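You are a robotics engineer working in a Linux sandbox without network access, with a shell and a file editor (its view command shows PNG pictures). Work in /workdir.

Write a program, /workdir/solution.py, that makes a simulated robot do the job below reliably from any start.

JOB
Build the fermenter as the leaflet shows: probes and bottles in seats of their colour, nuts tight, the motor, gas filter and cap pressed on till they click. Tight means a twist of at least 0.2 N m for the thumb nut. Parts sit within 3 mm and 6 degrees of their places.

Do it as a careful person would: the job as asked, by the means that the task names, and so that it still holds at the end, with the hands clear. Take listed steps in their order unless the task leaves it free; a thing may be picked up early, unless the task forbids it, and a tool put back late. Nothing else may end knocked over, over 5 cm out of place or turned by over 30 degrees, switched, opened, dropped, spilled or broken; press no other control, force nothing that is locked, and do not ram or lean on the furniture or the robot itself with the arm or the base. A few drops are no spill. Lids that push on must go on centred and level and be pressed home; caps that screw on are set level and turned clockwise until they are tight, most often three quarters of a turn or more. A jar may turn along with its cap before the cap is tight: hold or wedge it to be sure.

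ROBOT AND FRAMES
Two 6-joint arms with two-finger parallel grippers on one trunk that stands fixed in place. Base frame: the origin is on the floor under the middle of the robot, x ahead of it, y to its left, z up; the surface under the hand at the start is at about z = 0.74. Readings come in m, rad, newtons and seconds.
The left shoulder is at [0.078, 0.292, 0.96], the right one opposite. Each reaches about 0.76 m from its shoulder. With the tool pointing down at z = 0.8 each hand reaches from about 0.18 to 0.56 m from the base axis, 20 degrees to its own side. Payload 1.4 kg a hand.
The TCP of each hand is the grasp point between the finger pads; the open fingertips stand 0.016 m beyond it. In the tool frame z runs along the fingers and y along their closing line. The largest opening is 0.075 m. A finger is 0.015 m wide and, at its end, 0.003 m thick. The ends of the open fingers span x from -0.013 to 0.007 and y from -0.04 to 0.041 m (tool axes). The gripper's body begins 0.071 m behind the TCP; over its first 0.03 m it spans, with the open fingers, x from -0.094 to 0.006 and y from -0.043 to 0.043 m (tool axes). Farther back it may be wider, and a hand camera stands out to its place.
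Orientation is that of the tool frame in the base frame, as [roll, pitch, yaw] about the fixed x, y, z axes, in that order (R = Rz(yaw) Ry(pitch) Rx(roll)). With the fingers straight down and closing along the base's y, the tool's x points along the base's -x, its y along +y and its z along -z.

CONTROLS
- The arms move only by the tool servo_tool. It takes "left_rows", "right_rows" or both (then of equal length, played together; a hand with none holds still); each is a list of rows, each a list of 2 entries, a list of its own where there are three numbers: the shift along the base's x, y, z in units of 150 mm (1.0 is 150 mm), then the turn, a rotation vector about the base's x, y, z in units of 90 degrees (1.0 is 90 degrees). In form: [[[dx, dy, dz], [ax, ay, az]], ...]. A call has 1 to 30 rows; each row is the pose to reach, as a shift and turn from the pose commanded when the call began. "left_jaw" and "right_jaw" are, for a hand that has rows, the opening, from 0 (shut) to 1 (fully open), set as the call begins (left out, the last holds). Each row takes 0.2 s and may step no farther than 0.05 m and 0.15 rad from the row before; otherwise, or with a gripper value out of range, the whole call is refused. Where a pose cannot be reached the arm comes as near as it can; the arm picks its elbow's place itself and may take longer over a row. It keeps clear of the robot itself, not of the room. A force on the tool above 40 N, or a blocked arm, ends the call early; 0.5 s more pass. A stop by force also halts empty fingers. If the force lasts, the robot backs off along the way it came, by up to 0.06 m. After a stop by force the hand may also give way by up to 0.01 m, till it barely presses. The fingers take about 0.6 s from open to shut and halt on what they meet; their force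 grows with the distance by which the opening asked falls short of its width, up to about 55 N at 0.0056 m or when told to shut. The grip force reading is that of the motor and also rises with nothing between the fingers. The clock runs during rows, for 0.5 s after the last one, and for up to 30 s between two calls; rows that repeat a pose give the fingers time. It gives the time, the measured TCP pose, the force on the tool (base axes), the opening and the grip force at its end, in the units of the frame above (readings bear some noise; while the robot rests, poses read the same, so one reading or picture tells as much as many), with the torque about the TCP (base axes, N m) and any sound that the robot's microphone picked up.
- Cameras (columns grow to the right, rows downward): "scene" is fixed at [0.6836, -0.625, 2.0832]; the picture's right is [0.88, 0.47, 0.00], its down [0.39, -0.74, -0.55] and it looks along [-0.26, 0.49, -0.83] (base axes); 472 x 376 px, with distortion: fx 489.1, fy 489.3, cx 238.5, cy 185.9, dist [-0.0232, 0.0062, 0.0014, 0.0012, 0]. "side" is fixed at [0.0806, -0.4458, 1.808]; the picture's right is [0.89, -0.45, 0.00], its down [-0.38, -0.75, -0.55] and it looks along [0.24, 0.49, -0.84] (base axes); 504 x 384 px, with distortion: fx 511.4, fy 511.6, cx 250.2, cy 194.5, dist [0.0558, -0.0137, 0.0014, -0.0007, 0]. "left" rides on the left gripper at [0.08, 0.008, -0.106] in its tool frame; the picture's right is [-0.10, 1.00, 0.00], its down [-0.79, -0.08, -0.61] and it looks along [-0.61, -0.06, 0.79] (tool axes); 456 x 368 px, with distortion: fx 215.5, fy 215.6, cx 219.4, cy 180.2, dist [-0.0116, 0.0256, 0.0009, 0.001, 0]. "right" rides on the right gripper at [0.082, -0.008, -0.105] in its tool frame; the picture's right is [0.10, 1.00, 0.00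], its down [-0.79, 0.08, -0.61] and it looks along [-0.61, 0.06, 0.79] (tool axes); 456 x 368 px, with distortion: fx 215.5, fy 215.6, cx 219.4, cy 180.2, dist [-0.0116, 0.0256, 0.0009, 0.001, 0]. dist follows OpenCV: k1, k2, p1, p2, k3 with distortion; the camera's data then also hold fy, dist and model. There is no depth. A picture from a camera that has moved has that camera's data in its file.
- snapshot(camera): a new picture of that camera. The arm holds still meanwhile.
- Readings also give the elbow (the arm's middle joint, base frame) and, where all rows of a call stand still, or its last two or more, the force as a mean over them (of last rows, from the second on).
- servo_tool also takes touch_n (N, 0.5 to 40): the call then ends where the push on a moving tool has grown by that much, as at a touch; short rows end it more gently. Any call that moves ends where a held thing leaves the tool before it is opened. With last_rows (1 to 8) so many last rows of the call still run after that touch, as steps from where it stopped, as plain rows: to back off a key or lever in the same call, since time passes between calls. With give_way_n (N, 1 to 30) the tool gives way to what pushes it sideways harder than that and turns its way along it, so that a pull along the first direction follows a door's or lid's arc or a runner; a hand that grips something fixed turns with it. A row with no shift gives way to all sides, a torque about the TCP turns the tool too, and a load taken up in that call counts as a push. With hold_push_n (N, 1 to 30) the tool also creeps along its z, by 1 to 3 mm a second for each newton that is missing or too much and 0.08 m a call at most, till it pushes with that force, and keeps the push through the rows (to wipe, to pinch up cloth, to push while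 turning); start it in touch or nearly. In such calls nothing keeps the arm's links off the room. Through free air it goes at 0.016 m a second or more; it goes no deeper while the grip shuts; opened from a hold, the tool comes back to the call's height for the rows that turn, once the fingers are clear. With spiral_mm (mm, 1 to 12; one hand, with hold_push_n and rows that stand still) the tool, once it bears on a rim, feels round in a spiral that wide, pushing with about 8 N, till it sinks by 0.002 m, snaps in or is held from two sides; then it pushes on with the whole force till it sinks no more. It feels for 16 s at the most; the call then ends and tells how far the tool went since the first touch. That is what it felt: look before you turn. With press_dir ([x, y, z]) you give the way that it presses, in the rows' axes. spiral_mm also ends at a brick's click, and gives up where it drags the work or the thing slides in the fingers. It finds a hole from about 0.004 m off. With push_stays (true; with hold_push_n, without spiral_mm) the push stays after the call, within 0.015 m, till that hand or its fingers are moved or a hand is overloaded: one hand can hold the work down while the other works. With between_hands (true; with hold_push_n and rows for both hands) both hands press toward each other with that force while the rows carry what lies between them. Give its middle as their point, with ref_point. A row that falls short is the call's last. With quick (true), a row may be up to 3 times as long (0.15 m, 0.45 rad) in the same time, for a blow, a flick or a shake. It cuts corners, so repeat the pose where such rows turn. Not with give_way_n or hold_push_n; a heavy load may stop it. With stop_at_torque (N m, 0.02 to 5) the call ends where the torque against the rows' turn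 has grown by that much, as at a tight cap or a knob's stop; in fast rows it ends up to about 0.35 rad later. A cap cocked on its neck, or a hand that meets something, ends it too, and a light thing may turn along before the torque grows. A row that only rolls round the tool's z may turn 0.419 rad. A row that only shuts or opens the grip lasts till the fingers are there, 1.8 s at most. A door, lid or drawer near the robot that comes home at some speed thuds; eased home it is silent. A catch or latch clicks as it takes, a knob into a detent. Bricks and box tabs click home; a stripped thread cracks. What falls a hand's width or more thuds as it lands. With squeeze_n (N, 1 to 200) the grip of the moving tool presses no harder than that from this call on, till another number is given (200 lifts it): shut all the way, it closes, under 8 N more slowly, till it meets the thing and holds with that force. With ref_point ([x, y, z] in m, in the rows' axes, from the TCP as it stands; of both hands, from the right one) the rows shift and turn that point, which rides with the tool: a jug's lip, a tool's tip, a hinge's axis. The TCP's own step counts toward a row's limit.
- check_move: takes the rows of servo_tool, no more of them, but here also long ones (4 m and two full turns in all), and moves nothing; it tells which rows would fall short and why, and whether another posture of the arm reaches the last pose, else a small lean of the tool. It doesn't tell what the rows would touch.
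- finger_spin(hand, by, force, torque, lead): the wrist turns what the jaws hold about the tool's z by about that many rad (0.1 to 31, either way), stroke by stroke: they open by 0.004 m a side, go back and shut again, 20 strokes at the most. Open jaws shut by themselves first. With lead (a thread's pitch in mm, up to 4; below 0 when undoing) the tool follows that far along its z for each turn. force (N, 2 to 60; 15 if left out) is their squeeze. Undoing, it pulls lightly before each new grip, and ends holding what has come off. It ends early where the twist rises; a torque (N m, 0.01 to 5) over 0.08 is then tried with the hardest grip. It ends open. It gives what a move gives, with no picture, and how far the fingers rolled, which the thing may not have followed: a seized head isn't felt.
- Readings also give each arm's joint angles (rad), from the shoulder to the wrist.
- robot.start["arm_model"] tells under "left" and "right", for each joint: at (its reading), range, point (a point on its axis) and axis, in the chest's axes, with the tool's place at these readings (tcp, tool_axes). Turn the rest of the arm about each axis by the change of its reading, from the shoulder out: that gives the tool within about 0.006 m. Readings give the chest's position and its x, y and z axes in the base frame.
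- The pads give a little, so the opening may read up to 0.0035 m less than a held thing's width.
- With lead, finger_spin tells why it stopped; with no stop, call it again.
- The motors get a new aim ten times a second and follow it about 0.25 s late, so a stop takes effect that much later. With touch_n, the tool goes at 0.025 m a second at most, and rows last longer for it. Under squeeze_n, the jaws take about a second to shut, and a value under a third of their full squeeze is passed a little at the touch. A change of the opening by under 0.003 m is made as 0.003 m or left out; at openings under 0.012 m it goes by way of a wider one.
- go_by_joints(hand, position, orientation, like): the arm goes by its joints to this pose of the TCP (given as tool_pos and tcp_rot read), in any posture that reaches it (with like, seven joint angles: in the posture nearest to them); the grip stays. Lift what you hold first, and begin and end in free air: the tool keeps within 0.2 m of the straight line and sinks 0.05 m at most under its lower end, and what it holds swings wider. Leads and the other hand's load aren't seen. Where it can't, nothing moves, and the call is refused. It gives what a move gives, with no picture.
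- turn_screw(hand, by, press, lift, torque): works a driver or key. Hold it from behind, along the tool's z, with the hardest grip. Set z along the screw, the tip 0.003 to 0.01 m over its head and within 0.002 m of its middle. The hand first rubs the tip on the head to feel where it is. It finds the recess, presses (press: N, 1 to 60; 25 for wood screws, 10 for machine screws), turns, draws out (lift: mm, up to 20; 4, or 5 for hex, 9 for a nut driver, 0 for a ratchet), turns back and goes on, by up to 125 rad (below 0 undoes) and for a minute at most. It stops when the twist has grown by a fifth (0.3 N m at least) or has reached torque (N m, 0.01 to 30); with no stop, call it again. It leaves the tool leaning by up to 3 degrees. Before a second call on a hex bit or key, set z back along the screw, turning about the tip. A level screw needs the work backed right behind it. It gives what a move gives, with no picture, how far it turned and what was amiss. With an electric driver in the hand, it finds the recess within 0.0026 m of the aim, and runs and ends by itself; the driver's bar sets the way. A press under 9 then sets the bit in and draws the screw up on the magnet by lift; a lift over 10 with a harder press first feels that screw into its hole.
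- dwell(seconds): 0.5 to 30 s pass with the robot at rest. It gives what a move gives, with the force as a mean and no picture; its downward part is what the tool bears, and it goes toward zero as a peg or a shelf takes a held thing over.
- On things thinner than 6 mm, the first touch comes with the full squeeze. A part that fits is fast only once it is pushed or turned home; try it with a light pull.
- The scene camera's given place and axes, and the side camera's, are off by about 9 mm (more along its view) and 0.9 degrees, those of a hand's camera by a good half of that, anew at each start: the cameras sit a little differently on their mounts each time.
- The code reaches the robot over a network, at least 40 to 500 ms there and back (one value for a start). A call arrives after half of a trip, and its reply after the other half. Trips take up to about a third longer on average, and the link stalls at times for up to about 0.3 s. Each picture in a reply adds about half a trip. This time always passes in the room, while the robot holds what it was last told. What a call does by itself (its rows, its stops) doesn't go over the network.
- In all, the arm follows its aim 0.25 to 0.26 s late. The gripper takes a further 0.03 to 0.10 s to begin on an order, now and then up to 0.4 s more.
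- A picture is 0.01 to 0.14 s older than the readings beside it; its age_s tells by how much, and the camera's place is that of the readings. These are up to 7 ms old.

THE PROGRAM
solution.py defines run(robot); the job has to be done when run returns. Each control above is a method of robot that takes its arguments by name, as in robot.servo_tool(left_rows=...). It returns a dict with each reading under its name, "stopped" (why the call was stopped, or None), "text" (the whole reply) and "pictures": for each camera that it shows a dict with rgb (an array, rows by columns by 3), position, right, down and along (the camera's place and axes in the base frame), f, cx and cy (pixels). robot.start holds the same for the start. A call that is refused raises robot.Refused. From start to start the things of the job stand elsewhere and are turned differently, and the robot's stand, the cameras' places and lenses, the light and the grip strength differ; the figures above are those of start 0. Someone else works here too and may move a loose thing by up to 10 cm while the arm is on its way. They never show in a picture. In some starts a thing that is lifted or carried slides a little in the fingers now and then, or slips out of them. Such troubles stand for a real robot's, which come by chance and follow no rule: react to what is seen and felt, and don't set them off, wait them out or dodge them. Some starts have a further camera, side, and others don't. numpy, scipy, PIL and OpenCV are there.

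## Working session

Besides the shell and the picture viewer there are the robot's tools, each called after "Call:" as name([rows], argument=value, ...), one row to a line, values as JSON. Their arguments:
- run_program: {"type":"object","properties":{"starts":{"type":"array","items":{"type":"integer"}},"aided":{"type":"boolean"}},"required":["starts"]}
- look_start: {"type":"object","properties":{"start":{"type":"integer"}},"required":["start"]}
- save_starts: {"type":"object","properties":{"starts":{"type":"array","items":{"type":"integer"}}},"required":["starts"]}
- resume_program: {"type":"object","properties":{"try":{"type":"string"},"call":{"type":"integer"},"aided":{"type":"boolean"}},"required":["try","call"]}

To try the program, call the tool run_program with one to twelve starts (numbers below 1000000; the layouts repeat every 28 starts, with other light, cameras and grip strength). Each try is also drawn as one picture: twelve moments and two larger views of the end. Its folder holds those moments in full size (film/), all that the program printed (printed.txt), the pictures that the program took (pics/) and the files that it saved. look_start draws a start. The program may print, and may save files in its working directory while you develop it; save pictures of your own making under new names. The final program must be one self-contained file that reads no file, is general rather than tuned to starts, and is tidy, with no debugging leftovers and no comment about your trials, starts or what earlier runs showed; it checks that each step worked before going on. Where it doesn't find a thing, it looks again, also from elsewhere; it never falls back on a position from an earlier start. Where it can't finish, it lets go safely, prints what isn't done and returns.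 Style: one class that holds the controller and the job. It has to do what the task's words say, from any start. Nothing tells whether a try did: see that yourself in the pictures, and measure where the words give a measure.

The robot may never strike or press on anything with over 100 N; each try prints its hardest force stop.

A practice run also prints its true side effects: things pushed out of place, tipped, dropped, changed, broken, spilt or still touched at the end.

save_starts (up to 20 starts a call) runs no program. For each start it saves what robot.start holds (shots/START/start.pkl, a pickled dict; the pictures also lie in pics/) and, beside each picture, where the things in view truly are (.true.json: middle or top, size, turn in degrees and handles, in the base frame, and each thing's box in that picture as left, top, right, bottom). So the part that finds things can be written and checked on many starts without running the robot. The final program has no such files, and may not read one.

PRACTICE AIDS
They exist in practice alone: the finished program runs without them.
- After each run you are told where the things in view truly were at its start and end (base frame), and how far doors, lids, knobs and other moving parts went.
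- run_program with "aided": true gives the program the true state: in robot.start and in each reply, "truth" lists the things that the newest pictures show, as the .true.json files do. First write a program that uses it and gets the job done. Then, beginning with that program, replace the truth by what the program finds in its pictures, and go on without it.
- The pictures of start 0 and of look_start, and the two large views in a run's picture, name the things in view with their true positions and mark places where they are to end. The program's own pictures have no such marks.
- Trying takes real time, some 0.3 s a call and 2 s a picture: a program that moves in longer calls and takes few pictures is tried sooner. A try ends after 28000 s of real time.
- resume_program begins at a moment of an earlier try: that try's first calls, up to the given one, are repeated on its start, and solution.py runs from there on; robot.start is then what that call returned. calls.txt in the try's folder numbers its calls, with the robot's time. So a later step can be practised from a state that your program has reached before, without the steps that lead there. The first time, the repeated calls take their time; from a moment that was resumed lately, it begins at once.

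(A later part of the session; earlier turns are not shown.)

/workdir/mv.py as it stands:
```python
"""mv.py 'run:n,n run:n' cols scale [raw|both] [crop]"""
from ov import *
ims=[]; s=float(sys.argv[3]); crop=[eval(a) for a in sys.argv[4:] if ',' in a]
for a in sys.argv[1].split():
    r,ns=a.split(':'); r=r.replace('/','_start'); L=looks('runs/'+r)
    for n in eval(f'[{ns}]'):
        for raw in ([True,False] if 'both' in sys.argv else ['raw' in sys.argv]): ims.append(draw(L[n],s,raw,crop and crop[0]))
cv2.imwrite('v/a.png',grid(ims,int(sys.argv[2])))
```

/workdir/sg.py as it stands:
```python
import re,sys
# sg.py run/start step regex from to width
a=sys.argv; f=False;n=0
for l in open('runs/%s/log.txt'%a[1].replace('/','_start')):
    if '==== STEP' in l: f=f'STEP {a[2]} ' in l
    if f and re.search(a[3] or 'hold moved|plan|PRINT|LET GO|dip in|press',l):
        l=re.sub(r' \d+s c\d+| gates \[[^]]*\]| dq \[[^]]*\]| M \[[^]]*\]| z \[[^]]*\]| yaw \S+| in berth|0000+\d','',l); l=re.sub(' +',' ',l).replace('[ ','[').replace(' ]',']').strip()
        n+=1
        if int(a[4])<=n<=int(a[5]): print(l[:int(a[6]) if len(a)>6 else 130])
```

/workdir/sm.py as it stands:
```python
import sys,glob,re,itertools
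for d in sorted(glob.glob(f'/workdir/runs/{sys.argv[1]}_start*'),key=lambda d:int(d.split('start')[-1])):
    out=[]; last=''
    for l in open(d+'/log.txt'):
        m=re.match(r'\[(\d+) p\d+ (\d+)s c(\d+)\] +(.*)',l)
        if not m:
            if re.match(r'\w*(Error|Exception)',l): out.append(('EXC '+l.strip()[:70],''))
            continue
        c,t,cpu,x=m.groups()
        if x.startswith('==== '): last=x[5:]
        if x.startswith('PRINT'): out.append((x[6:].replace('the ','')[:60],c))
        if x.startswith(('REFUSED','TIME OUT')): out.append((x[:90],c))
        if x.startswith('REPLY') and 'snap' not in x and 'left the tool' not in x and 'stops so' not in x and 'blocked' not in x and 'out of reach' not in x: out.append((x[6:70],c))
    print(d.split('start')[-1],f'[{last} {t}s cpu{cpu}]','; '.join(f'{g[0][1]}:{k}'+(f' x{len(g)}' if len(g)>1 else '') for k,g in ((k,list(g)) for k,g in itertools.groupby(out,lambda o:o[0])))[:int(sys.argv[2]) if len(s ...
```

Call:
run_program(starts=[140,141,142,143,145,147,148,151,155,156,159,164], aided=true)

```text
start 140: the program ran to its end; ended at 259 s after 122 calls; force stops 0; side effects: none; picture: runs/030_start140/film.png
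truly, at the start (base frame, m): culture vessel middle [0.447, 0.425, 0.792], turned -85.0 degrees; baffle cage middle [0.528, 0.635, 0.784], turned 178.0 degrees; sealing ring middle [0.282, 0.447, 0.748], turned -102.0 degrees; fermenter head middle [0.351, 0.723, 0.755], turned 177.0 degrees; stirrer middle [0.256, -0.122, 0.812], turned 76.0 degrees; blue acidity probe middle [0.481, -0.138, 0.83], turned -90.0 degrees; yellow temperature probe middle [0.481, -0.048, 0.83], turned -90.0 degrees; black sampling tube middle [0.481, -0.228, 0.823], turned -90.0 degrees; green gas tube middle [0.481, -0.093, 0.827], turned -90.0 degrees; red condenser middle [0.481, -0.183, 0.886], turned -90.0 degrees; acid bottle middle [0.394, -0.255, 0.778], turned -55.0 degrees; alkali bottle middle [0.347, -0.189, 0.778], turned -173.0 degrees; inoculum vial middle [0.3, -0.053, 0.772], turned -94.0 degrees; thumb nut middle [0.389, -0.009, 0.749], turned -164.0 degrees; thumb nut middle [0.273, -0.011, 0.749], turned 180.0 degrees; thumb nut middle [0.219, -0.237, 0.749], turned -95.0 degrees
truly, at the end (base frame, m): culture vessel middle [0.381, 0.201, 0.807], turned -145.0 degrees; baffle cage middle [0.382, 0.202, 0.804], turned 118.0 degrees; sealing ring middle [0.381, 0.201, 0.856], turned -101.0 degrees; fermenter head middle [0.351, 0.723, 0.755], turned 177.0 degrees; stirrer middle [0.256, -0.122, 0.812], turned 76.0 degrees; blue acidity probe middle [0.481, -0.138, 0.83], turned -90.0 degrees; yellow temperature probe middle [0.481, -0.048, 0.83], turned -90.0 degrees; black sampling tube middle [0.481, -0.228, 0.823], turned -90.0 degrees; green gas tube middle [0.481, -0.093, 0.827], turned -90.0 degrees; red condenser middle [0.481, -0.183, 0.886], turned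 -90.0 degrees; acid bottle middle [0.394, -0.255, 0.778], turned -55.0 degrees; alkali bottle middle [0.347, -0.189, 0.778], turned -173.0 degrees; inoculum vial middle [0.3, -0.053, 0.772], turned -94.0 degrees; thumb nut middle [0.389, -0.009, 0.749], turned -164.0 degrees; thumb nut middle [0.273, -0.011, 0.749], turned 180.0 degrees; thumb nut middle [0.219, -0.237, 0.749], turned -95.0 degrees

start 141: the program ran to its end; ended at 345 s after 150 calls; force stops 0; side effects: none; picture: runs/030_start141/film.png
truly, at the start (base frame, m): culture vessel middle [0.499, 0.446, 0.792], turned -151.0 degrees; baffle cage middle [0.497, 0.604, 0.784], turned -101.0 degrees; sealing ring middle [0.249, 0.385, 0.748], turned -91.0 degrees; fermenter head middle [0.281, 0.553, 0.755], turned -176.0 degrees; stirrer middle [0.343, -0.023, 0.812], turned -168.0 degrees; blue acidity probe middle [0.481, -0.188, 0.83], turned -90.0 degrees; yellow temperature probe middle [0.481, -0.098, 0.83], turned -90.0 degrees; black sampling tube middle [0.481, -0.278, 0.823], turned -90.0 degrees; green gas tube middle [0.481, -0.143, 0.827], turned -90.0 degrees; red condenser middle [0.481, -0.233, 0.886], turned -90.0 degrees; acid bottle middle [0.389, -0.128, 0.778], turned 41.0 degrees; alkali bottle middle [0.618, -0.233, 0.778], turned 96.0 degrees; inoculum vial middle [0.271, -0.216, 0.772], turned 88.0 degrees; thumb nut middle [0.289, -0.168, 0.749], turned -127.0 degrees; thumb nut middle [0.223, -0.004, 0.749], turned 132.0 degrees; thumb nut middle [0.588, -0.3, 0.749], turned -123.0 degrees
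truly, at the end (base frame, m): culture vessel middle [0.382, 0.149, 0.807], turned 118.0 degrees; baffle cage middle [0.383, 0.148, 0.804], turned -128.0 degrees; sealing ring middle [0.382, 0.149, 0.856], turned -76.0 degrees; fermenter head middle [0.281, 0.553, 0.755], turned -176.0 degrees; stirrer middle [0.343, -0.023, 0.812], turned -168.0 degrees; blue acidity probe middle [0.481, -0.188, 0.83], turned -90.0 degrees; yellow temperature probe middle [0.481, -0.098, 0.83], turned -90.0 degrees; black sampling tube middle [0.481, -0.278, 0.823], turned -90.0 degrees; green gas tube middle [0.481, -0.143, 0.827], turned -90.0 degrees; red condenser middle [0.481, -0.233, 0.886], turned -90.0 degrees; acid bottle middle [0.389, -0.128, 0.778], turned 41.0 degrees; alkali bottle middle [0.618, -0.233, 0.778], turned 96.0 degrees; inoculum vial middle [0.271, -0.216, 0.772], turned 88.0 degrees; thumb nut middle [0.289, -0.168, 0.749], turned -127.0 degrees; thumb nut middle [0.223, -0.004, 0.749], turned 132.0 degrees; thumb nut middle [0.588, -0.3, 0.749], turned -123.0 degrees

start 142: the program ran to its end; ended at 379 s after 163 calls; force stops 0; side effects: none; picture: runs/030_start142/film.png
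truly, at the start (base frame, m): culture vessel middle [0.487, 0.347, 0.792], turned 0.0 degrees; baffle cage middle [0.62, 0.384, 0.784], turned -89.0 degrees; sealing ring middle [0.324, 0.268, 0.748], turned -91.0 degrees; fermenter head middle [0.43, 0.539, 0.755], turned -99.0 degrees; stirrer middle [0.608, -0.188, 0.812], turned 63.0 degrees; blue acidity probe middle [0.531, -0.288, 0.83], turned -90.0 degrees; yellow temperature probe middle [0.531, -0.198, 0.83], turned -90.0 degrees; black sampling tube middle [0.531, -0.378, 0.823], turned -90.0 degrees; green gas tube middle [0.531, -0.243, 0.827], turned -90.0 degrees; red condenser middle [0.531, -0.333, 0.886], turned -90.0 degrees; acid bottle middle [0.291, -0.305, 0.778], turned 18.0 degrees; alkali bottle middle [0.323, -0.151, 0.778], turned -174.0 degrees; inoculum vial middle [0.453, -0.158, 0.772], turned 44.0 degrees; thumb nut middle [0.358, -0.338, 0.749], turned 178.0 degrees; thumb nut middle [0.605, -0.327, 0.749], turned -30.0 degrees; thumb nut middle [0.275, -0.018, 0.749], turned -116.0 degrees
truly, at the end (base frame, m): culture vessel middle [0.431, 0.051, 0.807], turned -62.0 degrees; baffle cage middle [0.432, 0.05, 0.804], turned -169.0 degrees; sealing ring middle [0.431, 0.05, 0.856], turned -121.0 degrees; fermenter head middle [0.43, 0.539, 0.755], turned -99.0 degrees; stirrer middle [0.608, -0.188, 0.812], turned 63.0 degrees; blue acidity probe middle [0.531, -0.288, 0.83], turned -90.0 degrees; yellow temperature probe middle [0.531, -0.198, 0.83], turned -90.0 degrees; black sampling tube middle [0.531, -0.378, 0.823], turned -90.0 degrees; green gas tube middle [0.531, -0.243, 0.827], turned -90.0 degrees; red condenser middle [0.531, -0.333, 0.886], turned -90.0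 degrees; acid bottle middle [0.291, -0.305, 0.778], turned 18.0 degrees; alkali bottle middle [0.323, -0.151, 0.778], turned -174.0 degrees; inoculum vial middle [0.453, -0.158, 0.772], turned 44.0 degrees; thumb nut middle [0.358, -0.338, 0.749], turned 178.0 degrees; thumb nut middle [0.605, -0.327, 0.749], turned -30.0 degrees; thumb nut middle [0.275, -0.018, 0.749], turned -116.0 degrees

start 143: the program ran to its end; ended at 347 s after 152 calls; force stops 0; side effects: none; picture: runs/030_start143/film.png
truly, at the start (base frame, m): culture vessel middle [0.451, 0.312, 0.792], turned -94.0 degrees; baffle cage middle [0.654, 0.393, 0.784], turned 46.0 degrees; sealing ring middle [0.251, 0.277, 0.748], turned -91.0 degrees; fermenter head middle [0.342, 0.495, 0.755], turned -155.0 degrees; stirrer middle [0.531, -0.095, 0.812], turned -7.0 degrees; blue acidity probe middle [0.481, -0.288, 0.83], turned -90.0 degrees; yellow temperature probe middle [0.481, -0.198, 0.83], turned -90.0 degrees; black sampling tube middle [0.481, -0.378, 0.823], turned -90.0 degrees; green gas tube middle [0.481, -0.243, 0.827], turned -90.0 degrees; red condenser middle [0.481, -0.333, 0.886], turned -90.0 degrees; acid bottle middle [0.345, -0.217, 0.778], turned -15.0 degrees; alkali bottle middle [0.588, -0.374, 0.778], turned 67.0 degrees; inoculum vial middle [0.528, -0.011, 0.772], turned -175.0 degrees; thumb nut middle [0.311, -0.375, 0.749], turned 180.0 degrees; thumb nut middle [0.214, 0.047, 0.749], turned -164.0 degrees; thumb nut middle [0.237, -0.067, 0.749], turned 0.0 degrees
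truly, at the end (base frame, m): culture vessel middle [0.382, 0.051, 0.807], turned 176.0 degrees; baffle cage middle [0.382, 0.052, 0.804], turned -18.0 degrees; sealing ring middle [0.382, 0.051, 0.856], turned 178.0 degrees; fermenter head middle [0.342, 0.495, 0.755], turned -155.0 degrees; stirrer middle [0.531, -0.095, 0.812], turned -7.0 degrees; blue acidity probe middle [0.481, -0.288, 0.83], turned -90.0 degrees; yellow temperature probe middle [0.481, -0.198, 0.83], turned -90.0 degrees; black sampling tube middle [0.481, -0.378, 0.823], turned -90.0 degrees; green gas tube middle [0.481, -0.243, 0.827], turned -90.0 degrees; red condenser middle [0.481, -0.333, 0.886], turned -90.0 degrees; acid bottle middle [0.345, -0.217, 0.778], turned -15.0 degrees; alkali bottle middle [0.588, -0.374, 0.778], turned 67.0 degrees; inoculum vial middle [0.528, -0.011, 0.772], turned -175.0 degrees; thumb nut middle [0.311, -0.375, 0.749], turned 180.0 degrees; thumb nut middle [0.214, 0.047, 0.749], turned -164.0 degrees; thumb nut middle [0.237, -0.067, 0.749], turned 0.0 degrees

start 145: the program ran to its end; ended at 387 s after 165 calls; force stops 0; side effects: none; picture: runs/030_start145/film.png
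truly, at the start (base frame, m): culture vessel middle [0.454, 0.294, 0.792], turned -85.0 degrees; baffle cage middle [0.612, 0.344, 0.784], turned 141.0 degrees; sealing ring middle [0.259, 0.324, 0.748], turned -94.0 degrees; fermenter head middle [0.278, 0.523, 0.755], turned -127.0 degrees; stirrer middle [0.512, -0.381, 0.812], turned -19.0 degrees; blue acidity probe middle [0.431, -0.288, 0.83], turned -90.0 degrees; yellow temperature probe middle [0.431, -0.198, 0.83], turned -90.0 degrees; black sampling tube middle [0.431, -0.378, 0.823], turned -90.0 degrees; green gas tube middle [0.431, -0.243, 0.827], turned -90.0 degrees; red condenser middle [0.431, -0.333, 0.886], turned -90.0 degrees; acid bottle middle [0.258, -0.13, 0.778], turned 4.0 degrees; alkali bottle middle [0.572, -0.317, 0.778], turned 139.0 degrees; inoculum vial middle [0.367, -0.386, 0.772], turned 7.0 degrees; thumb nut middle [0.508, -0.26, 0.749], turned -148.0 degrees; thumb nut middle [0.352, -0.186, 0.749], turned 4.0 degrees; thumb nut middle [0.33, -0.26, 0.749], turned 178.0 degrees
truly, at the end (base frame, m): culture vessel middle [0.331, 0.05, 0.807], turned -177.0 degrees; baffle cage middle [0.333, 0.05, 0.804], turned 20.0 degrees; sealing ring middle [0.331, 0.05, 0.856], turned 174.0 degrees; fermenter head middle [0.278, 0.523, 0.755], turned -127.0 degrees; stirrer middle [0.512, -0.381, 0.812], turned -19.0 degrees; blue acidity probe middle [0.431, -0.288, 0.83], turned -90.0 degrees; yellow temperature probe middle [0.431, -0.198, 0.83], turned -90.0 degrees; black sampling tube middle [0.431, -0.378, 0.823], turned -90.0 degrees; green gas tube middle [0.431, -0.243, 0.827], turned -90.0 degrees; red condenser middle [0.431, -0.333, 0.886], turned -90.0 degrees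; acid bottle middle [0.258, -0.13, 0.778], turned 4.0 degrees; alkali bottle middle [0.572, -0.317, 0.778], turned 139.0 degrees; inoculum vial middle [0.367, -0.386, 0.772], turned 7.0 degrees; thumb nut middle [0.508, -0.26, 0.749], turned -148.0 degrees; thumb nut middle [0.352, -0.186, 0.749], turned 4.0 degrees; thumb nut middle [0.33, -0.26, 0.749], turned 178.0 degrees

start 147: the program ran to its end; ended at 801 s after 310 calls; force stops 0; side effects: none; picture: runs/030_start147/film.png
truly, at the start (base frame, m): culture vessel middle [0.539, 0.449, 0.792], turned -122.0 degrees; baffle cage middle [0.653, 0.65, 0.784], turned 149.0 degrees; sealing ring middle [0.353, 0.476, 0.748], turned -104.0 degrees; fermenter head middle [0.347, 0.749, 0.755], turned -71.0 degrees; stirrer middle [0.409, 0.016, 0.812], turned 19.0 degrees; blue acidity probe middle [0.531, -0.138, 0.83], turned -90.0 degrees; yellow temperature probe middle [0.531, -0.048, 0.83], turned -90.0 degrees; black sampling tube middle [0.531, -0.228, 0.823], turned -90.0 degrees; green gas tube middle [0.531, -0.093, 0.827], turned -90.0 degrees; red condenser middle [0.531, -0.183, 0.886], turned -90.0 degrees; acid bottle middle [0.45, -0.214, 0.778], turned 146.0 degrees; alkali bottle middle [0.629, -0.229, 0.778], turned -144.0 degrees; inoculum vial middle [0.325, -0.037, 0.772], turned -61.0 degrees; thumb nut middle [0.26, 0.215, 0.749], turned -177.0 degrees; thumb nut middle [0.576, -0.116, 0.749], turned -50.0 degrees; thumb nut middle [0.305, -0.285, 0.749], turned -178.0 degrees
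truly, at the end (base frame, m): culture vessel middle [0.432, 0.199, 0.807], turned -165.0 degrees; baffle cage middle [0.526, 0.495, 0.79], turned -9.0 degrees; sealing ring middle [0.353, 0.476, 0.748], turned -104.0 degrees; fermenter head middle [0.347, 0.749, 0.755], turned -71.0 degrees; stirrer middle [0.409, 0.016, 0.812], turned 19.0 degrees; blue acidity probe middle [0.531, -0.138, 0.83], turned -90.0 degrees; yellow temperature probe middle [0.531, -0.048, 0.83], turned -90.0 degrees; black sampling tube middle [0.531, -0.228, 0.823], turned -90.0 degrees; green gas tube middle [0.531, -0.093, 0.827], turned -90.0 degrees; red condenser middle [0.531, -0.183, 0.886], turned -90.0 degrees; acid bottle middle [0.45, -0.214, 0.778], turned 146.0 degrees; alkali bottle middle [0.629, -0.229, 0.778], turned -144.0 degrees; inoculum vial middle [0.325, -0.037, 0.772], turned -61.0 degrees; thumb nut middle [0.26, 0.215, 0.749], turned -177.0 degrees; thumb nut middle [0.576, -0.116, 0.749], turned -50.0 degrees; thumb nut middle [0.305, -0.285, 0.749], turned -178.0 degrees

start 148: the program ran to its end; ended at 2100 s after 558 calls; force stops 0; side effects: ferm nut0 is still touched; picture: runs/030_start148/film.png
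truly, at the start (base frame, m): culture vessel middle [0.43, 0.337, 0.792], turned -66.0 degrees; baffle cage middle [0.467, 0.523, 0.784], turned 173.0 degrees; sealing ring middle [0.217, 0.345, 0.748], turned -95.0 degrees; fermenter head middle [0.261, 0.605, 0.755], turned -66.0 degrees; stirrer middle [0.273, -0.127, 0.812], turned 148.0 degrees; blue acidity probe middle [0.431, -0.238, 0.83], turned -90.0 degrees; yellow temperature probe middle [0.431, -0.148, 0.83], turned -90.0 degrees; black sampling tube middle [0.431, -0.328, 0.823], turned -90.0 degrees; green gas tube middle [0.431, -0.193, 0.827], turned -90.0 degrees; red condenser middle [0.431, -0.283, 0.886], turned -90.0 degrees; acid bottle middle [0.261, -0.298, 0.758], turned 109.0 degrees; alkali bottle middle [0.213, -0.384, 0.778], turned 62.0 degrees; inoculum vial middle [0.314, -0.197, 0.772], turned 27.0 degrees; thumb nut middle [0.186, 0.128, 0.749], turned -25.0 degrees; thumb nut middle [0.347, -0.13, 0.749], turned 47.0 degrees; thumb nut middle [0.336, -0.254, 0.749], turned -156.0 degrees
truly, at the end (base frame, m): culture vessel middle [0.43, 0.337, 0.792], turned -66.0 degrees; baffle cage middle [0.467, 0.523, 0.784], turned 173.0 degrees; sealing ring middle [0.217, 0.345, 0.748], turned -95.0 degrees; fermenter head middle [0.261, 0.605, 0.755], turned -66.0 degrees; stirrer middle [0.273, -0.127, 0.812], turned 148.0 degrees; blue acidity probe middle [0.431, -0.238, 0.83], turned -90.0 degrees; yellow temperature probe middle [0.431, -0.148, 0.83], turned -90.0 degrees; black sampling tube middle [0.431, -0.328, 0.823], turned -90.0 degrees; green gas tube middle [0.431, -0.193, 0.827], turned -90.0 degrees; red condenser middle [0.431, -0.283, 0.886], turned -90.0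 degrees; acid bottle middle [0.261, -0.298, 0.758], turned 109.0 degrees; alkali bottle middle [0.213, -0.384, 0.778], turned 62.0 degrees; inoculum vial middle [0.314, -0.197, 0.772], turned 27.0 degrees; thumb nut middle [0.086, 0.048, 0.153], turned -4.0 degrees; thumb nut middle [0.347, -0.13, 0.749], turned 47.0 degrees; thumb nut middle [0.336, -0.254, 0.749], turned -156.0 degrees

start 151: the program ran to its end; ended at 431 s after 180 calls; force stops 0; side effects: none; picture: runs/030_start151/film.png
truly, at the start (base frame, m): culture vessel middle [0.564, 0.255, 0.792], turned -80.0 degrees; baffle cage middle [0.524, 0.439, 0.784], turned -18.0 degrees; sealing ring middle [0.372, 0.231, 0.748], turned -97.0 degrees; fermenter head middle [0.337, 0.396, 0.755], turned 178.0 degrees; stirrer middle [0.423, -0.38, 0.812], turned -147.0 degrees; blue acidity probe middle [0.531, -0.338, 0.83], turned -90.0 degrees; yellow temperature probe middle [0.531, -0.248, 0.83], turned -90.0 degrees; black sampling tube middle [0.531, -0.428, 0.823], turned -90.0 degrees; green gas tube middle [0.531, -0.293, 0.827], turned -90.0 degrees; red condenser middle [0.531, -0.383, 0.886], turned -90.0 degrees; acid bottle middle [0.431, -0.221, 0.778], turned 44.0 degrees; alkali bottle middle [0.66, -0.442, 0.778], turned -74.0 degrees; inoculum vial middle [0.253, -0.437, 0.772], turned -147.0 degrees; thumb nut middle [0.577, 0.084, 0.749], turned -150.0 degrees; thumb nut middle [0.285, -0.369, 0.749], turned -129.0 degrees; thumb nut middle [0.284, 0.051, 0.749], turned 116.0 degrees
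truly, at the end (base frame, m): culture vessel middle [0.431, 0.0, 0.807], turned -126.0 degrees; baffle cage middle [0.432, 0.001, 0.804], turned -77.0 degrees; sealing ring middle [0.43, 0.0, 0.856], turned -112.0 degrees; fermenter head middle [0.337, 0.396, 0.755], turned 178.0 degrees; stirrer middle [0.423, -0.38, 0.812], turned -147.0 degrees; blue acidity probe middle [0.531, -0.338, 0.83], turned -90.0 degrees; yellow temperature probe middle [0.531, -0.248, 0.83], turned -90.0 degrees; black sampling tube middle [0.531, -0.428, 0.823], turned -90.0 degrees; green gas tube middle [0.531, -0.293, 0.827], turned -90.0 degrees; red condenser middle [0.531, -0.383, 0.886], turned -90.0 degrees; acid bottle middle [0.431, -0.221, 0.778], turned 44.0 degrees; alkali bottle middle [0.66, -0.442, 0.778], turned -74.0 degrees; inoculum vial middle [0.253, -0.437, 0.772], turned -147.0 degrees; thumb nut middle [0.577, 0.084, 0.749], turned -150.0 degrees; thumb nut middle [0.285, -0.369, 0.749], turned -129.0 degrees; thumb nut middle [0.284, 0.051, 0.749], turned 116.0 degrees

start 155: the program ran to its end; ended at 310 s after 135 calls; force stops 0; side effects: none; picture: runs/030_start155/film.png
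truly, at the start (base frame, m): culture vessel middle [0.415, 0.245, 0.792], turned 18.0 degrees; baffle cage middle [0.497, 0.409, 0.784], turned -170.0 degrees; sealing ring middle [0.223, 0.227, 0.748], turned -92.0 degrees; fermenter head middle [0.248, 0.479, 0.755], turned 81.0 degrees; stirrer middle [0.212, -0.188, 0.756], turned 53.0 degrees; blue acidity probe middle [0.431, -0.338, 0.83], turned -90.0 degrees; yellow temperature probe middle [0.431, -0.248, 0.83], turned -90.0 degrees; black sampling tube middle [0.431, -0.428, 0.823], turned -90.0 degrees; green gas tube middle [0.431, -0.293, 0.827], turned -90.0 degrees; red condenser middle [0.431, -0.383, 0.886], turned -90.0 degrees; acid bottle middle [0.349, -0.214, 0.778], turned -85.0 degrees; alkali bottle middle [0.481, -0.509, 0.778], turned -91.0 degrees; inoculum vial middle [0.512, -0.032, 0.772], turned 146.0 degrees; thumb nut middle [0.321, -0.353, 0.749], turned -128.0 degrees; thumb nut middle [0.174, -0.275, 0.749], turned -42.0 degrees; thumb nut middle [0.282, -0.238, 0.749], turned 18.0 degrees
truly, at the end (base frame, m): culture vessel middle [0.33, 0.001, 0.807], turned -42.0 degrees; baffle cage middle [0.331, 0.002, 0.804], turned 146.0 degrees; sealing ring middle [0.33, 0.0, 0.856], turned -77.0 degrees; fermenter head middle [0.248, 0.479, 0.755], turned 81.0 degrees; stirrer middle [0.212, -0.188, 0.756], turned 53.0 degrees; blue acidity probe middle [0.431, -0.338, 0.83], turned -90.0 degrees; yellow temperature probe middle [0.431, -0.248, 0.83], turned -90.0 degrees; black sampling tube middle [0.431, -0.428, 0.823], turned -90.0 degrees; green gas tube middle [0.431, -0.293, 0.827], turned -90.0 degrees; red condenser middle [0.431, -0.383, 0.886], turned -90.0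 degrees; acid bottle middle [0.349, -0.214, 0.778], turned -85.0 degrees; alkali bottle middle [0.481, -0.509, 0.778], turned -91.0 degrees; inoculum vial middle [0.512, -0.032, 0.772], turned 146.0 degrees; thumb nut middle [0.321, -0.353, 0.749], turned -128.0 degrees; thumb nut middle [0.174, -0.275, 0.749], turned -42.0 degrees; thumb nut middle [0.282, -0.238, 0.749], turned 18.0 degrees

start 156: the program ran to its end; ended at 349 s after 143 calls; force stops 0; side effects: none; picture: runs/030_start156/film.png
truly, at the start (base frame, m): culture vessel middle [0.523, 0.4, 0.792], turned 6.0 degrees; baffle cage middle [0.538, 0.59, 0.784], turned 121.0 degrees; sealing ring middle [0.336, 0.369, 0.748], turned -86.0 degrees; fermenter head middle [0.327, 0.538, 0.755], turned 177.0 degrees; stirrer middle [0.578, 0.09, 0.812], turned 120.0 degrees; blue acidity probe middle [0.531, -0.188, 0.83], turned -90.0 degrees; yellow temperature probe middle [0.531, -0.098, 0.83], turned -90.0 degrees; black sampling tube middle [0.531, -0.278, 0.823], turned -90.0 degrees; green gas tube middle [0.531, -0.143, 0.827], turned -90.0 degrees; red condenser middle [0.531, -0.233, 0.886], turned -90.0 degrees; acid bottle middle [0.579, -0.373, 0.778], turned -110.0 degrees; alkali bottle middle [0.277, -0.143, 0.778], turned 73.0 degrees; inoculum vial middle [0.371, -0.201, 0.772], turned -70.0 degrees; thumb nut middle [0.643, -0.089, 0.749], turned 14.0 degrees; thumb nut middle [0.287, 0.046, 0.749], turned 74.0 degrees; thumb nut middle [0.419, -0.344, 0.749], turned 127.0 degrees
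truly, at the end (base frame, m): culture vessel middle [0.43, 0.15, 0.807], turned -70.0 degrees; baffle cage middle [0.429, 0.15, 0.804], turned 69.0 degrees; sealing ring middle [0.429, 0.151, 0.856], turned -101.0 degrees; fermenter head middle [0.327, 0.538, 0.755], turned 177.0 degrees; stirrer middle [0.578, 0.09, 0.812], turned 120.0 degrees; blue acidity probe middle [0.531, -0.188, 0.83], turned -90.0 degrees; yellow temperature probe middle [0.531, -0.098, 0.83], turned -90.0 degrees; black sampling tube middle [0.531, -0.278, 0.823], turned -90.0 degrees; green gas tube middle [0.531, -0.143, 0.827], turned -90.0 degrees; red condenser middle [0.531, -0.233, 0.886], turned -90.0 degrees; acid bottle middle [0.579, -0.373, 0.778], turned -110.0 degrees; alkali bottle middle [0.277, -0.143, 0.778], turned 73.0 degrees; inoculum vial middle [0.371, -0.201, 0.772], turned -70.0 degrees; thumb nut middle [0.643, -0.089, 0.749], turned 14.0 degrees; thumb nut middle [0.287, 0.046, 0.749], turned 74.0 degrees; thumb nut middle [0.419, -0.344, 0.749], turned 127.0 degrees

start 159: the program ran to its end; ended at 369 s after 159 calls; force stops 0; side effects: none; picture: runs/030_start159/film.png
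truly, at the start (base frame, m): culture vessel middle [0.438, 0.254, 0.792], turned 80.0 degrees; baffle cage middle [0.511, 0.443, 0.784], turned 92.0 degrees; sealing ring middle [0.253, 0.23, 0.748], turned 18.0 degrees; fermenter head middle [0.288, 0.472, 0.755], turned -178.0 degrees; stirrer middle [0.331, -0.534, 0.812], turned -15.0 degrees; blue acidity probe middle [0.431, -0.338, 0.83], turned -90.0 degrees; yellow temperature probe middle [0.431, -0.248, 0.83], turned -90.0 degrees; black sampling tube middle [0.431, -0.428, 0.823], turned -90.0 degrees; green gas tube middle [0.431, -0.293, 0.827], turned -90.0 degrees; red condenser middle [0.431, -0.383, 0.886], turned -90.0 degrees; acid bottle middle [0.252, -0.289, 0.778], turned 13.0 degrees; alkali bottle middle [0.232, -0.392, 0.778], turned 89.0 degrees; inoculum vial middle [0.317, -0.251, 0.772], turned 124.0 degrees; thumb nut middle [0.179, -0.076, 0.749], turned -118.0 degrees; thumb nut middle [0.244, -0.238, 0.749], turned -1.0 degrees; thumb nut middle [0.452, -0.548, 0.749], turned 118.0 degrees
truly, at the end (base frame, m): culture vessel middle [0.332, 0.001, 0.807], turned -24.0 degrees; baffle cage middle [0.333, 0.0, 0.804], turned 33.0 degrees; sealing ring middle [0.331, 0.002, 0.856], turned -72.0 degrees; fermenter head middle [0.288, 0.472, 0.755], turned -178.0 degrees; stirrer middle [0.331, -0.534, 0.812], turned -15.0 degrees; blue acidity probe middle [0.431, -0.338, 0.83], turned -90.0 degrees; yellow temperature probe middle [0.431, -0.248, 0.83], turned -90.0 degrees; black sampling tube middle [0.431, -0.428, 0.823], turned -90.0 degrees; green gas tube middle [0.431, -0.293, 0.827], turned -90.0 degrees; red condenser middle [0.431, -0.383, 0.886], turned -90.0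 degrees; acid bottle middle [0.252, -0.289, 0.778], turned 13.0 degrees; alkali bottle middle [0.232, -0.392, 0.778], turned 89.0 degrees; inoculum vial middle [0.317, -0.251, 0.772], turned 124.0 degrees; thumb nut middle [0.497, 0.023, 0.749], turned -46.0 degrees; thumb nut middle [0.244, -0.238, 0.749], turned -1.0 degrees; thumb nut middle [0.452, -0.548, 0.749], turned 118.0 degrees

start 164: the program ran to its end; ended at 417 s after 165 calls; force stops 0; side effects: none; picture: runs/030_start164/film.png
truly, at the start (base frame, m): culture vessel middle [0.508, 0.273, 0.792], turned -107.0 degrees; baffle cage middle [0.645, 0.468, 0.784], turned -102.0 degrees; sealing ring middle [0.345, 0.277, 0.748], turned -82.0 degrees; fermenter head middle [0.357, 0.456, 0.755], turned 178.0 degrees; stirrer middle [0.272, -0.142, 0.812], turned 66.0 degrees; blue acidity probe middle [0.531, -0.288, 0.83], turned -90.0 degrees; yellow temperature probe middle [0.531, -0.198, 0.83], turned -90.0 degrees; black sampling tube middle [0.531, -0.378, 0.823], turned -90.0 degrees; green gas tube middle [0.531, -0.243, 0.827], turned -90.0 degrees; red condenser middle [0.531, -0.333, 0.886], turned -90.0 degrees; acid bottle middle [0.274, -0.275, 0.778], turned 54.0 degrees; alkali bottle middle [0.683, -0.333, 0.778], turned 109.0 degrees; inoculum vial middle [0.587, -0.054, 0.772], turned 107.0 degrees; thumb nut middle [0.648, -0.262, 0.749], turned 141.0 degrees; thumb nut middle [0.395, -0.358, 0.749], turned 40.0 degrees; thumb nut middle [0.427, -0.294, 0.749], turned -144.0 degrees
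truly, at the end (base frame, m): culture vessel middle [0.43, 0.05, 0.807], turned -168.0 degrees; baffle cage middle [0.431, 0.05, 0.804], turned 178.0 degrees; sealing ring middle [0.429, 0.05, 0.856], turned -100.0 degrees; fermenter head middle [0.357, 0.456, 0.755], turned 178.0 degrees; stirrer middle [0.272, -0.142, 0.812], turned 66.0 degrees; blue acidity probe middle [0.531, -0.288, 0.83], turned -90.0 degrees; yellow temperature probe middle [0.531, -0.198, 0.83], turned -90.0 degrees; black sampling tube middle [0.531, -0.378, 0.823], turned -90.0 degrees; green gas tube middle [0.531, -0.243, 0.827], turned -90.0 degrees; red condenser middle [0.531, -0.333, 0.886], turned -90.0 degrees; acid bottle middle [0.274, -0.275, 0.778], turned 54.0 degrees; alkali bottle middle [0.683, -0.333, 0.778], turned 109.0 degrees; inoculum vial middle [0.587, -0.054, 0.772], turned 107.0 degrees; thumb nut middle [0.648, -0.262, 0.749], turned 141.0 degrees; thumb nut middle [0.395, -0.358, 0.749], turned 40.0 degrees; thumb nut middle [0.427, -0.294, 0.749], turned -144.0 degrees
```

```bash
cd /workdir; python sm.py 030 400; python sg.py 030/147 1 "PRINT|plan|LET GO|RECOV|FOUND|locate|SEARCH|jaws|hold|REPLY" 0 70 190
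```

```text
140 [STEP 3 head 259s cpu43] 
141 [STEP 3 head 345s cpu55] 
142 [STEP 3 head 378s cpu56] 
143 [STEP 3 head 347s cpu63] 
145 [STEP 3 head 386s cpu85] 48:vessel: it is not where it was
147 [STEP 1 cage 801s cpu293] 58:alkali bottle: what looked like it is something else; 239:cage: it would not go in; 269:cage: what looked like it is something else x4; 310:GAVE UP cage
148 [ASSEMBLE 2100s cpu742] 53:nut: stopped in row 6 (left hand): held thing left tool; com; 126:nut: it is nowhere to be seen x7; 555:Stopped: gave up on nut; 558:Not done: vessel, cage, ring, head, nut, nut, nut, stirrer, 
151 [STEP 3 head 430s cpu73] 
155 [STEP 3 head 309s cpu62] 
156 [STEP 3 head 348s cpu57] 
159 [STEP 3 head 369s cpu77] 51:vessel: it is not where it was
164 [STEP 3 head 416s cpu95] 60:vessel: stopped in row 6 (left hand): held thing left tool; 
[100 p36] plan cage left cost 5.7 [675.5 619.6 829.4] tilt 55 hd 30 0.0235 home
[109 p37] jaws (0,) op 6.6 F [0.5 0.6 0.9] 45.7
[111 p38] hold moved [-0.4 1.4 1.5][140.7 -59.1 -58.9] TRUE [232.2 446.7 62.] tilt 9 est [233.3 447.9 63.4]
[114 p39] hold moved [-0. -0. -0.][-0. -0. -0.] TRUE [-40.8 -69.3 159.] tilt 80 est [-2.4 2.1 176.6]
[120 p40] hold moved [-0. 0. -0.][-0. -0. -0.] TRUE [-38.8 -72.3 160.] tilt 80 est [0.6 -1.5 177.8]
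[131 p41] hold moved [-0. 0. 0.][0. 0. 0.] TRUE [-33.8 -77.3 159.] tilt 83 est [7.2 -4.8 175.]
[158 p42] hold moved [0. 0. 0.][0. 0. 0.] TRUE [-26.7 -81.3 159.] tilt 83 est [14. -8.4 174.4]
[188 p43] hold moved [0. -0. -0.][-0. 0. -0.] TRUE [-36.8 -73.3 161.] tilt 81 est [2.1 -1.7 177.7]
[218 p44] hold moved [-0. -0. -0.][-0. -0. -0.] TRUE [-29.8 -79.3 159.] tilt 82 est [9.5 -6. 174.3]
[239 p44] PRINT cage: it would not go in
[246 p46] jaws (0.0063999999999999994,) op 7.2 F [0.8 -0.3 0.] 0.1
[248 p47] LET GO cage False [-13.5 3.1 0.] axis [0. 0.] TRUE [102.3 192.7 50.] tilt 89 est [129.9 291. 43.8]
[248 p47] RECOVERED False TRUE [102.3 192.7 50.] tilt 89 est [129.9 291. 43.8]
[248 p47] SEARCH cage
[252 p49] locate cage False 0.31(0.31)@535,412,t15 0.29(0.29)@502,355,t49 0.27(0.27)@565,407,t58 err
[256 p51] locate cage False 0.33(0.33)@538,411,t16 0.33(0.33)@740,399,t90 0.32(0.32)@740,399,t89 err
[258 p52] locate cage False 0.28(0.28)@572,412,t74 0.28(0.28)@748,398,t91 0.26(0.26)@745,487,t86 err
[265 p55] locate cage True 0.43(0.43)@738,485,t90 0.42(0.61)@540,363,t89 0.32(0.32)@763,471,t94 err [-123. -244.6 5.9]
[269 p57] locate cage False 0.30(0.30)@540,361,t89 0.23(0.23)@509,443,t89 0.20(0.20)@663,364,t33 err
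[269 p57] PRINT cage: what looked like it is something else
[270 p57] jaws (0.075,) op 74.7 F [0.1 -0.6 -0.3] 0.0
[272 p58] RECOVERED False TRUE [95.2 294.7 50.] tilt 89 est [129.9 290.9 43.8]
[272 p58] SEARCH cage
[276 p60] locate cage True 0.64(0.62)@534,551,t91 0.29(0.29)@542,635,t90 0.27(0.27)@510,639,t90 err [-126.3 -142.1 9.5]
[280 p62] locate cage False 0.37(0.37)@519,463,t89 0.35(0.35)@535,549,t91 0.33(0.33)@534,549,t91 err
[280 p62] PRINT cage: what looked like it is something else
[281 p62] jaws (0.075,) op 74.7 F [0.2 0. 0.4] 0.1
[283 p63] RECOVERED False TRUE [95.2 294.7 50.] tilt 89 est [129.9 290.9 43.8]
[283 p63] SEARCH cage
[288 p65] locate cage False 0.27(0.27)@433,212,t0 0.26(0.26)@539,635,t90 0.25(0.55)@531,552,t91 err
[292 p67] locate cage True 0.58(0.55)@532,552,t91 0.39(0.55)@531,552,t91 0.36(0.56)@531,552,t91 err [-128.2 -141.6 10.6]
[296 p69] locate cage False 0.18(0.18)@689,444,t69 0.17(0.17)@671,371,t36 0.16(0.16)@582,504,t0 err
[296 p69] PRINT cage: what looked like it is something else
[297 p69] jaws (0.075,) op 74.7 F [-0.5 -1. -0.1] 0.0
[299 p70] RECOVERED False TRUE [95.2 294.7 50.] tilt 89 est [129.9 290.8 43.8]
[299 p70] SEARCH cage
[303 p72] locate cage True 0.58(0.55)@533,551,t91 0.33(0.33)@562,459,t90 0.33(0.33)@562,548,t90 err [-127.7 -141.9 10.1]
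[307 p74] locate cage False 0.29(0.29)@542,635,t90 0.19(0.19)@676,408,t41 0.18(0.18)@654,487,t71 err
[307 p74] PRINT cage: what looked like it is something else
[308 p74] jaws (0.075,) op 74.7 F [0.7 0.4 1.6] 0.1
[310 p75] RECOVERED False TRUE [95.2 294.7 50.] tilt 89 est [129.9 290.8 43.8]
[310 p75] SEARCH cage
[310 p75] PRINT GAVE UP cage
```

```bash
cd /workdir && grep -n "ASSEMBLE" runs/030_start148/log.txt; awk '/ASSEMBLE/{f=1} f{print; n++} n>40{exit}' runs/030_start148/log.txt | cut -c1-200
```

```text
63:[40 p16 140s c36] ==== ASSEMBLE
[40 p16 140s c36] ==== ASSEMBLE
[40 p16 140s c40] plan nut left cost 11.6 [183.6 130.2 762.4] tilt 10 hd 7 0.036000000000000004 [327.  405.4 740. ]
[41 p16 151s c40]  cross r [ 220. -560. 1040.] tilt 17 hd -57 err [2.2 1.  0. ]
[43 p16 158s c41]  cross l [195.  130.2 799.4] tilt 10 hd 7 err [0.1 0.4 0.8]
[44 p17 158s c41] look l base:0.78/136/1.3 rack:0.78/41/0.1 ring:0.86/46/0.5
[45 p17 160s c41]  slide err [ 0.1 -0.9  0.3] op 36.0 F [-0.7  0.9  0.1] M [0.0, 0.01, 0.0]
[46 p18 160s c41] look l base:0.78/64/1.0 rack:0.63/34/0.4 ring:0.80/20/0.4
[48 p18 164s c41]  steer [ 0.7 -0.1] -> [ 0.6 -0.2] 2
[49 p18 166s c41]  slide err [0.  0.5 0.6] op 36.0 F [-1.4  1.3 -0.1] M [0.02, 0.0, 0.02]
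[49 p18 166s c41]  steer [-0.4  0.5] -> [-0.4  0.5] 0
[50 p18 168s c41]  jaws (0,) op 27.0 F [ 0.2 -0.1 -0.6] M [0.03, 0.03, -0.01] 36.5
[51 p18 170s c41]  slide err [-1.1 -0.1 -0.6] op 27.0 F [-0.1 -0.3 -1.9] M [-0.01, -0.01, 0.03]
[52 p19 170s c41] look l base:0.79/83/0.5 rack:0.78/39/0.3 ring:0.79/35/0.1
[52 p19 170s c41]  hold moved [ 0. -0.  0.][-0. -0. -0.] TRUE [-137.7   27.7   39. ] z [29. 48.] tilt 1 yaw -29.0 est [-138.6   29.2   38.6]
[53 p19 174s c42] REPLY [('stopped', 'stopped in row 6 (left hand): the held thing left the tool; the commanded pose is now the measured one'), ('heard', 'thud, thud'), ('stopped in row 6 (left hand)'
[53 p19 174s c42] PRINT nut: stopped in row 6 (left hand): the held thing left the tool; the commanded pose is now the measured one
[55 p19 176s c42]  jaws (0.005,) op 6.0 F [-0.6 -0.7  0.2] M [-0.01, 0.01, 0.01] 0.1
[57 p20 179s c42] look l base:0.73/275/0.3 rack:0.84/127/0.1 vessel:0.83/39/0.2 ring:0.68/116/0.4 stirre:0.70/56/0.4 motor:0.69/50/0.3
[57 p20 179s c42] RECOVERED False TRUE [  16.2 -230.3    9. ] z [ 0. 19.] tilt 0 yaw 47.0 est [-125.2   21.6  189.7]
[57 p20 179s c42] SEARCH nut
[58 p20 182s c43]  cross l [297.  144.1 988.7] tilt 15 hd 36 err [ 0.7 -0.1 -0.3]
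[59 p21 182s c43] look l base:0.80/418/0.9 rack:0.78/64/0.1 ring:0.62/150/0.1 yellow:0.42/3/0.7
[60 p21 187s c44]  cross l [244.3 201.8 986.3] tilt 10 hd -15 err [-0.5  1.1 -0.1]
[61 p22 187s c44] look l base:0.72/418/0.5 rack:0.79/94/0.3 vessel:0.83/106/0.1 ring:0.72/55/0.1 stirre:0.62/45/0.1
[61 p22 187s c48] locate nut False 0.14(0.14)@344,-117,t90 0.01(0.01)@534,-104,t90 0.01(0.01)@422,467,t55 err 
[62 p22 195s c49]  cross l [ 227.9   86.1 1028.4] tilt 7 hd 14 err [1.  0.5 0.4]
[63 p23 195s c49] look l base:0.72/360/0.6 rack:0.84/162/0.2 ring:0.71/123/0.3 stirre:0.65/53/0.0 motor:0.66/56/0.2
[64 p23 201s c50]  cross l [250.9 216.8 982.4] tilt 28 hd -76 err [-1.3 -2.6 -0. ]
[65 p24 201s c50] look l base:0.79/413/0.6 rack:0.84/84/0.2
[65 p24 201s c56] locate nut False 0.27(0.27)@351,-136,t86 0.03(0.03)@501,455,t90 0.01(0.01)@304,29,t0 err 
[66 p24 212s c57]  cross l [306.9 -15.6 988.9] tilt 9 hd -138 err [ 2.4 -2.5 -0.6]
[67 p25 212s c57] look l base:0.77/162/0.6 rack:0.87/156/1.0 nut:0.56/23/0.5 stirre:0.64/41/0.2 yellow:0.90/33/0.7 green :0.71/27/0.4 blue p:0.93/8/0.2 motor:0.51/40/0.1 vial:0.85/29/0.2
[67 p25 212s c66] locate nut False 0.53(0.53)@336,-128,t56 0.52(0.52)@345,-118,t55 0.51(0.51)@351,-139,t88 err 
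[69 p25 231s c67]  cross l [331.8 175.9 989.8] tilt 12 hd 36 err [-0.9 -1.9 -1.3]
[70 p26 231s c67] look l base:0.79/283/0.3 rack:0.85/12/0.2 vessel:0.80/70/0.2 ring:0.70/115/0.1
[72 p26 240s c68]  cross l [ 243.1   53.7 1018.8] tilt 21 hd -147 err [ 1.1 -1.3  0. ]
[73 p27 240s c68] look l base:0.78/341/0.6 rack:0.83/171/0.2 ring:0.72/68/0.3 stirre:0.88/25/0.1 yellow:0.92/26/0.3 green :0.80/36/0.1 blue p:0.86/19/0.2 motor:0.62/30/0.1
[74 p27 244s c69]  cross l [197.4  -9.  988.6] tilt 21 hd -149 err [-0.1  1.1 -0.7]
[75 p28 244s c69] look l base:0.74/82/0.7 rack:0.80/50/0.3 stirre:0.73/56/0.2 motor:0.61/38/0.1 vial:0.77/24/0.1
[78 p28 255s c70]  cross l [ 356.3  236.2 1001.7] tilt 6 hd 57 err [-0.5 -0.6  0.3]
[79 p29 255s c70] look l base:0.72/155/0.2 vessel:0.84/115/0.2 ring:0.61/158/0.1
```

```bash
cd /workdir && python sg.py 030/147 1 "." 0 18 190; python mv.py "030/147:37,38,39,40,46,47" 3 1.4
```

```text
[100 p36] ==== STEP 1 cage
[100 p36] plan cage left cost 5.7 [675.5 619.6 829.4] tilt 55 hd 30 0.0235 home
[102 p36] cross l [675.5 619.6 864.] tilt 55 hd 30 err [-4.9 -2.4 -11.9]
[103 p37] look l cage:0.55/101/2.6
[104 p37] slide err [0.9 1.4 3.] op 23.1 F [-4.2 -2.2 0.3]
[105 p37] dip want 3.0 op 23.1 F [-2.7 -1.7 0.4]
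[107 p37] steer [0.7 2.3] -> [0.4 0.3] 2
[108 p37] dip want 4.2 op 23.1 F [-3.4 -1.7 1.1]
[109 p37] jaws (0,) op 6.6 F [0.5 0.6 0.9] 45.7
[110 p37] slide err [-0.9 -0.3 -4.] op 6.0 F [0.4 0.1 -1.4]
[111 p38] look l cage:0.67/128/13.2
[111 p38] hold moved [-0.4 1.4 1.5][140.7 -59.1 -58.9] TRUE [232.2 446.7 62.] tilt 9 est [233.3 447.9 63.4]
[113 p38] cross l [403.3 172.4 967.5] tilt 52 hd -25 err [-2.3 2.3 -0.5]
[114 p39] look l base:0.55/87/0.3 rack:0.72/103/0.1 vessel:0.54/57/0.5 cage:0.12/103/0.1 stirre:0.66/57/0.3 yellow:0.40/29/0.2 green :0.27/30/0.1 blue p:0.26/23/0.0
[114 p39] hold moved [-0. -0. -0.][-0. -0. -0.] TRUE [-40.8 -69.3 159.] tilt 80 est [-2.4 2.1 176.6]
[115 p39] dip [-3. 0.9 111.] axis [6.6 -2.3] want 6.8 op 2.4 F [-2.8 2.2 2.7]
[116 p39] dip [-2.7 1.7 111.2] axis [5.3 -5.] want 6.0 op 2.4 F [-3.6 2.4 1.7]
[119 p39] steer [-5.1 0.9] -> [-0.9 -0.8] 3
```

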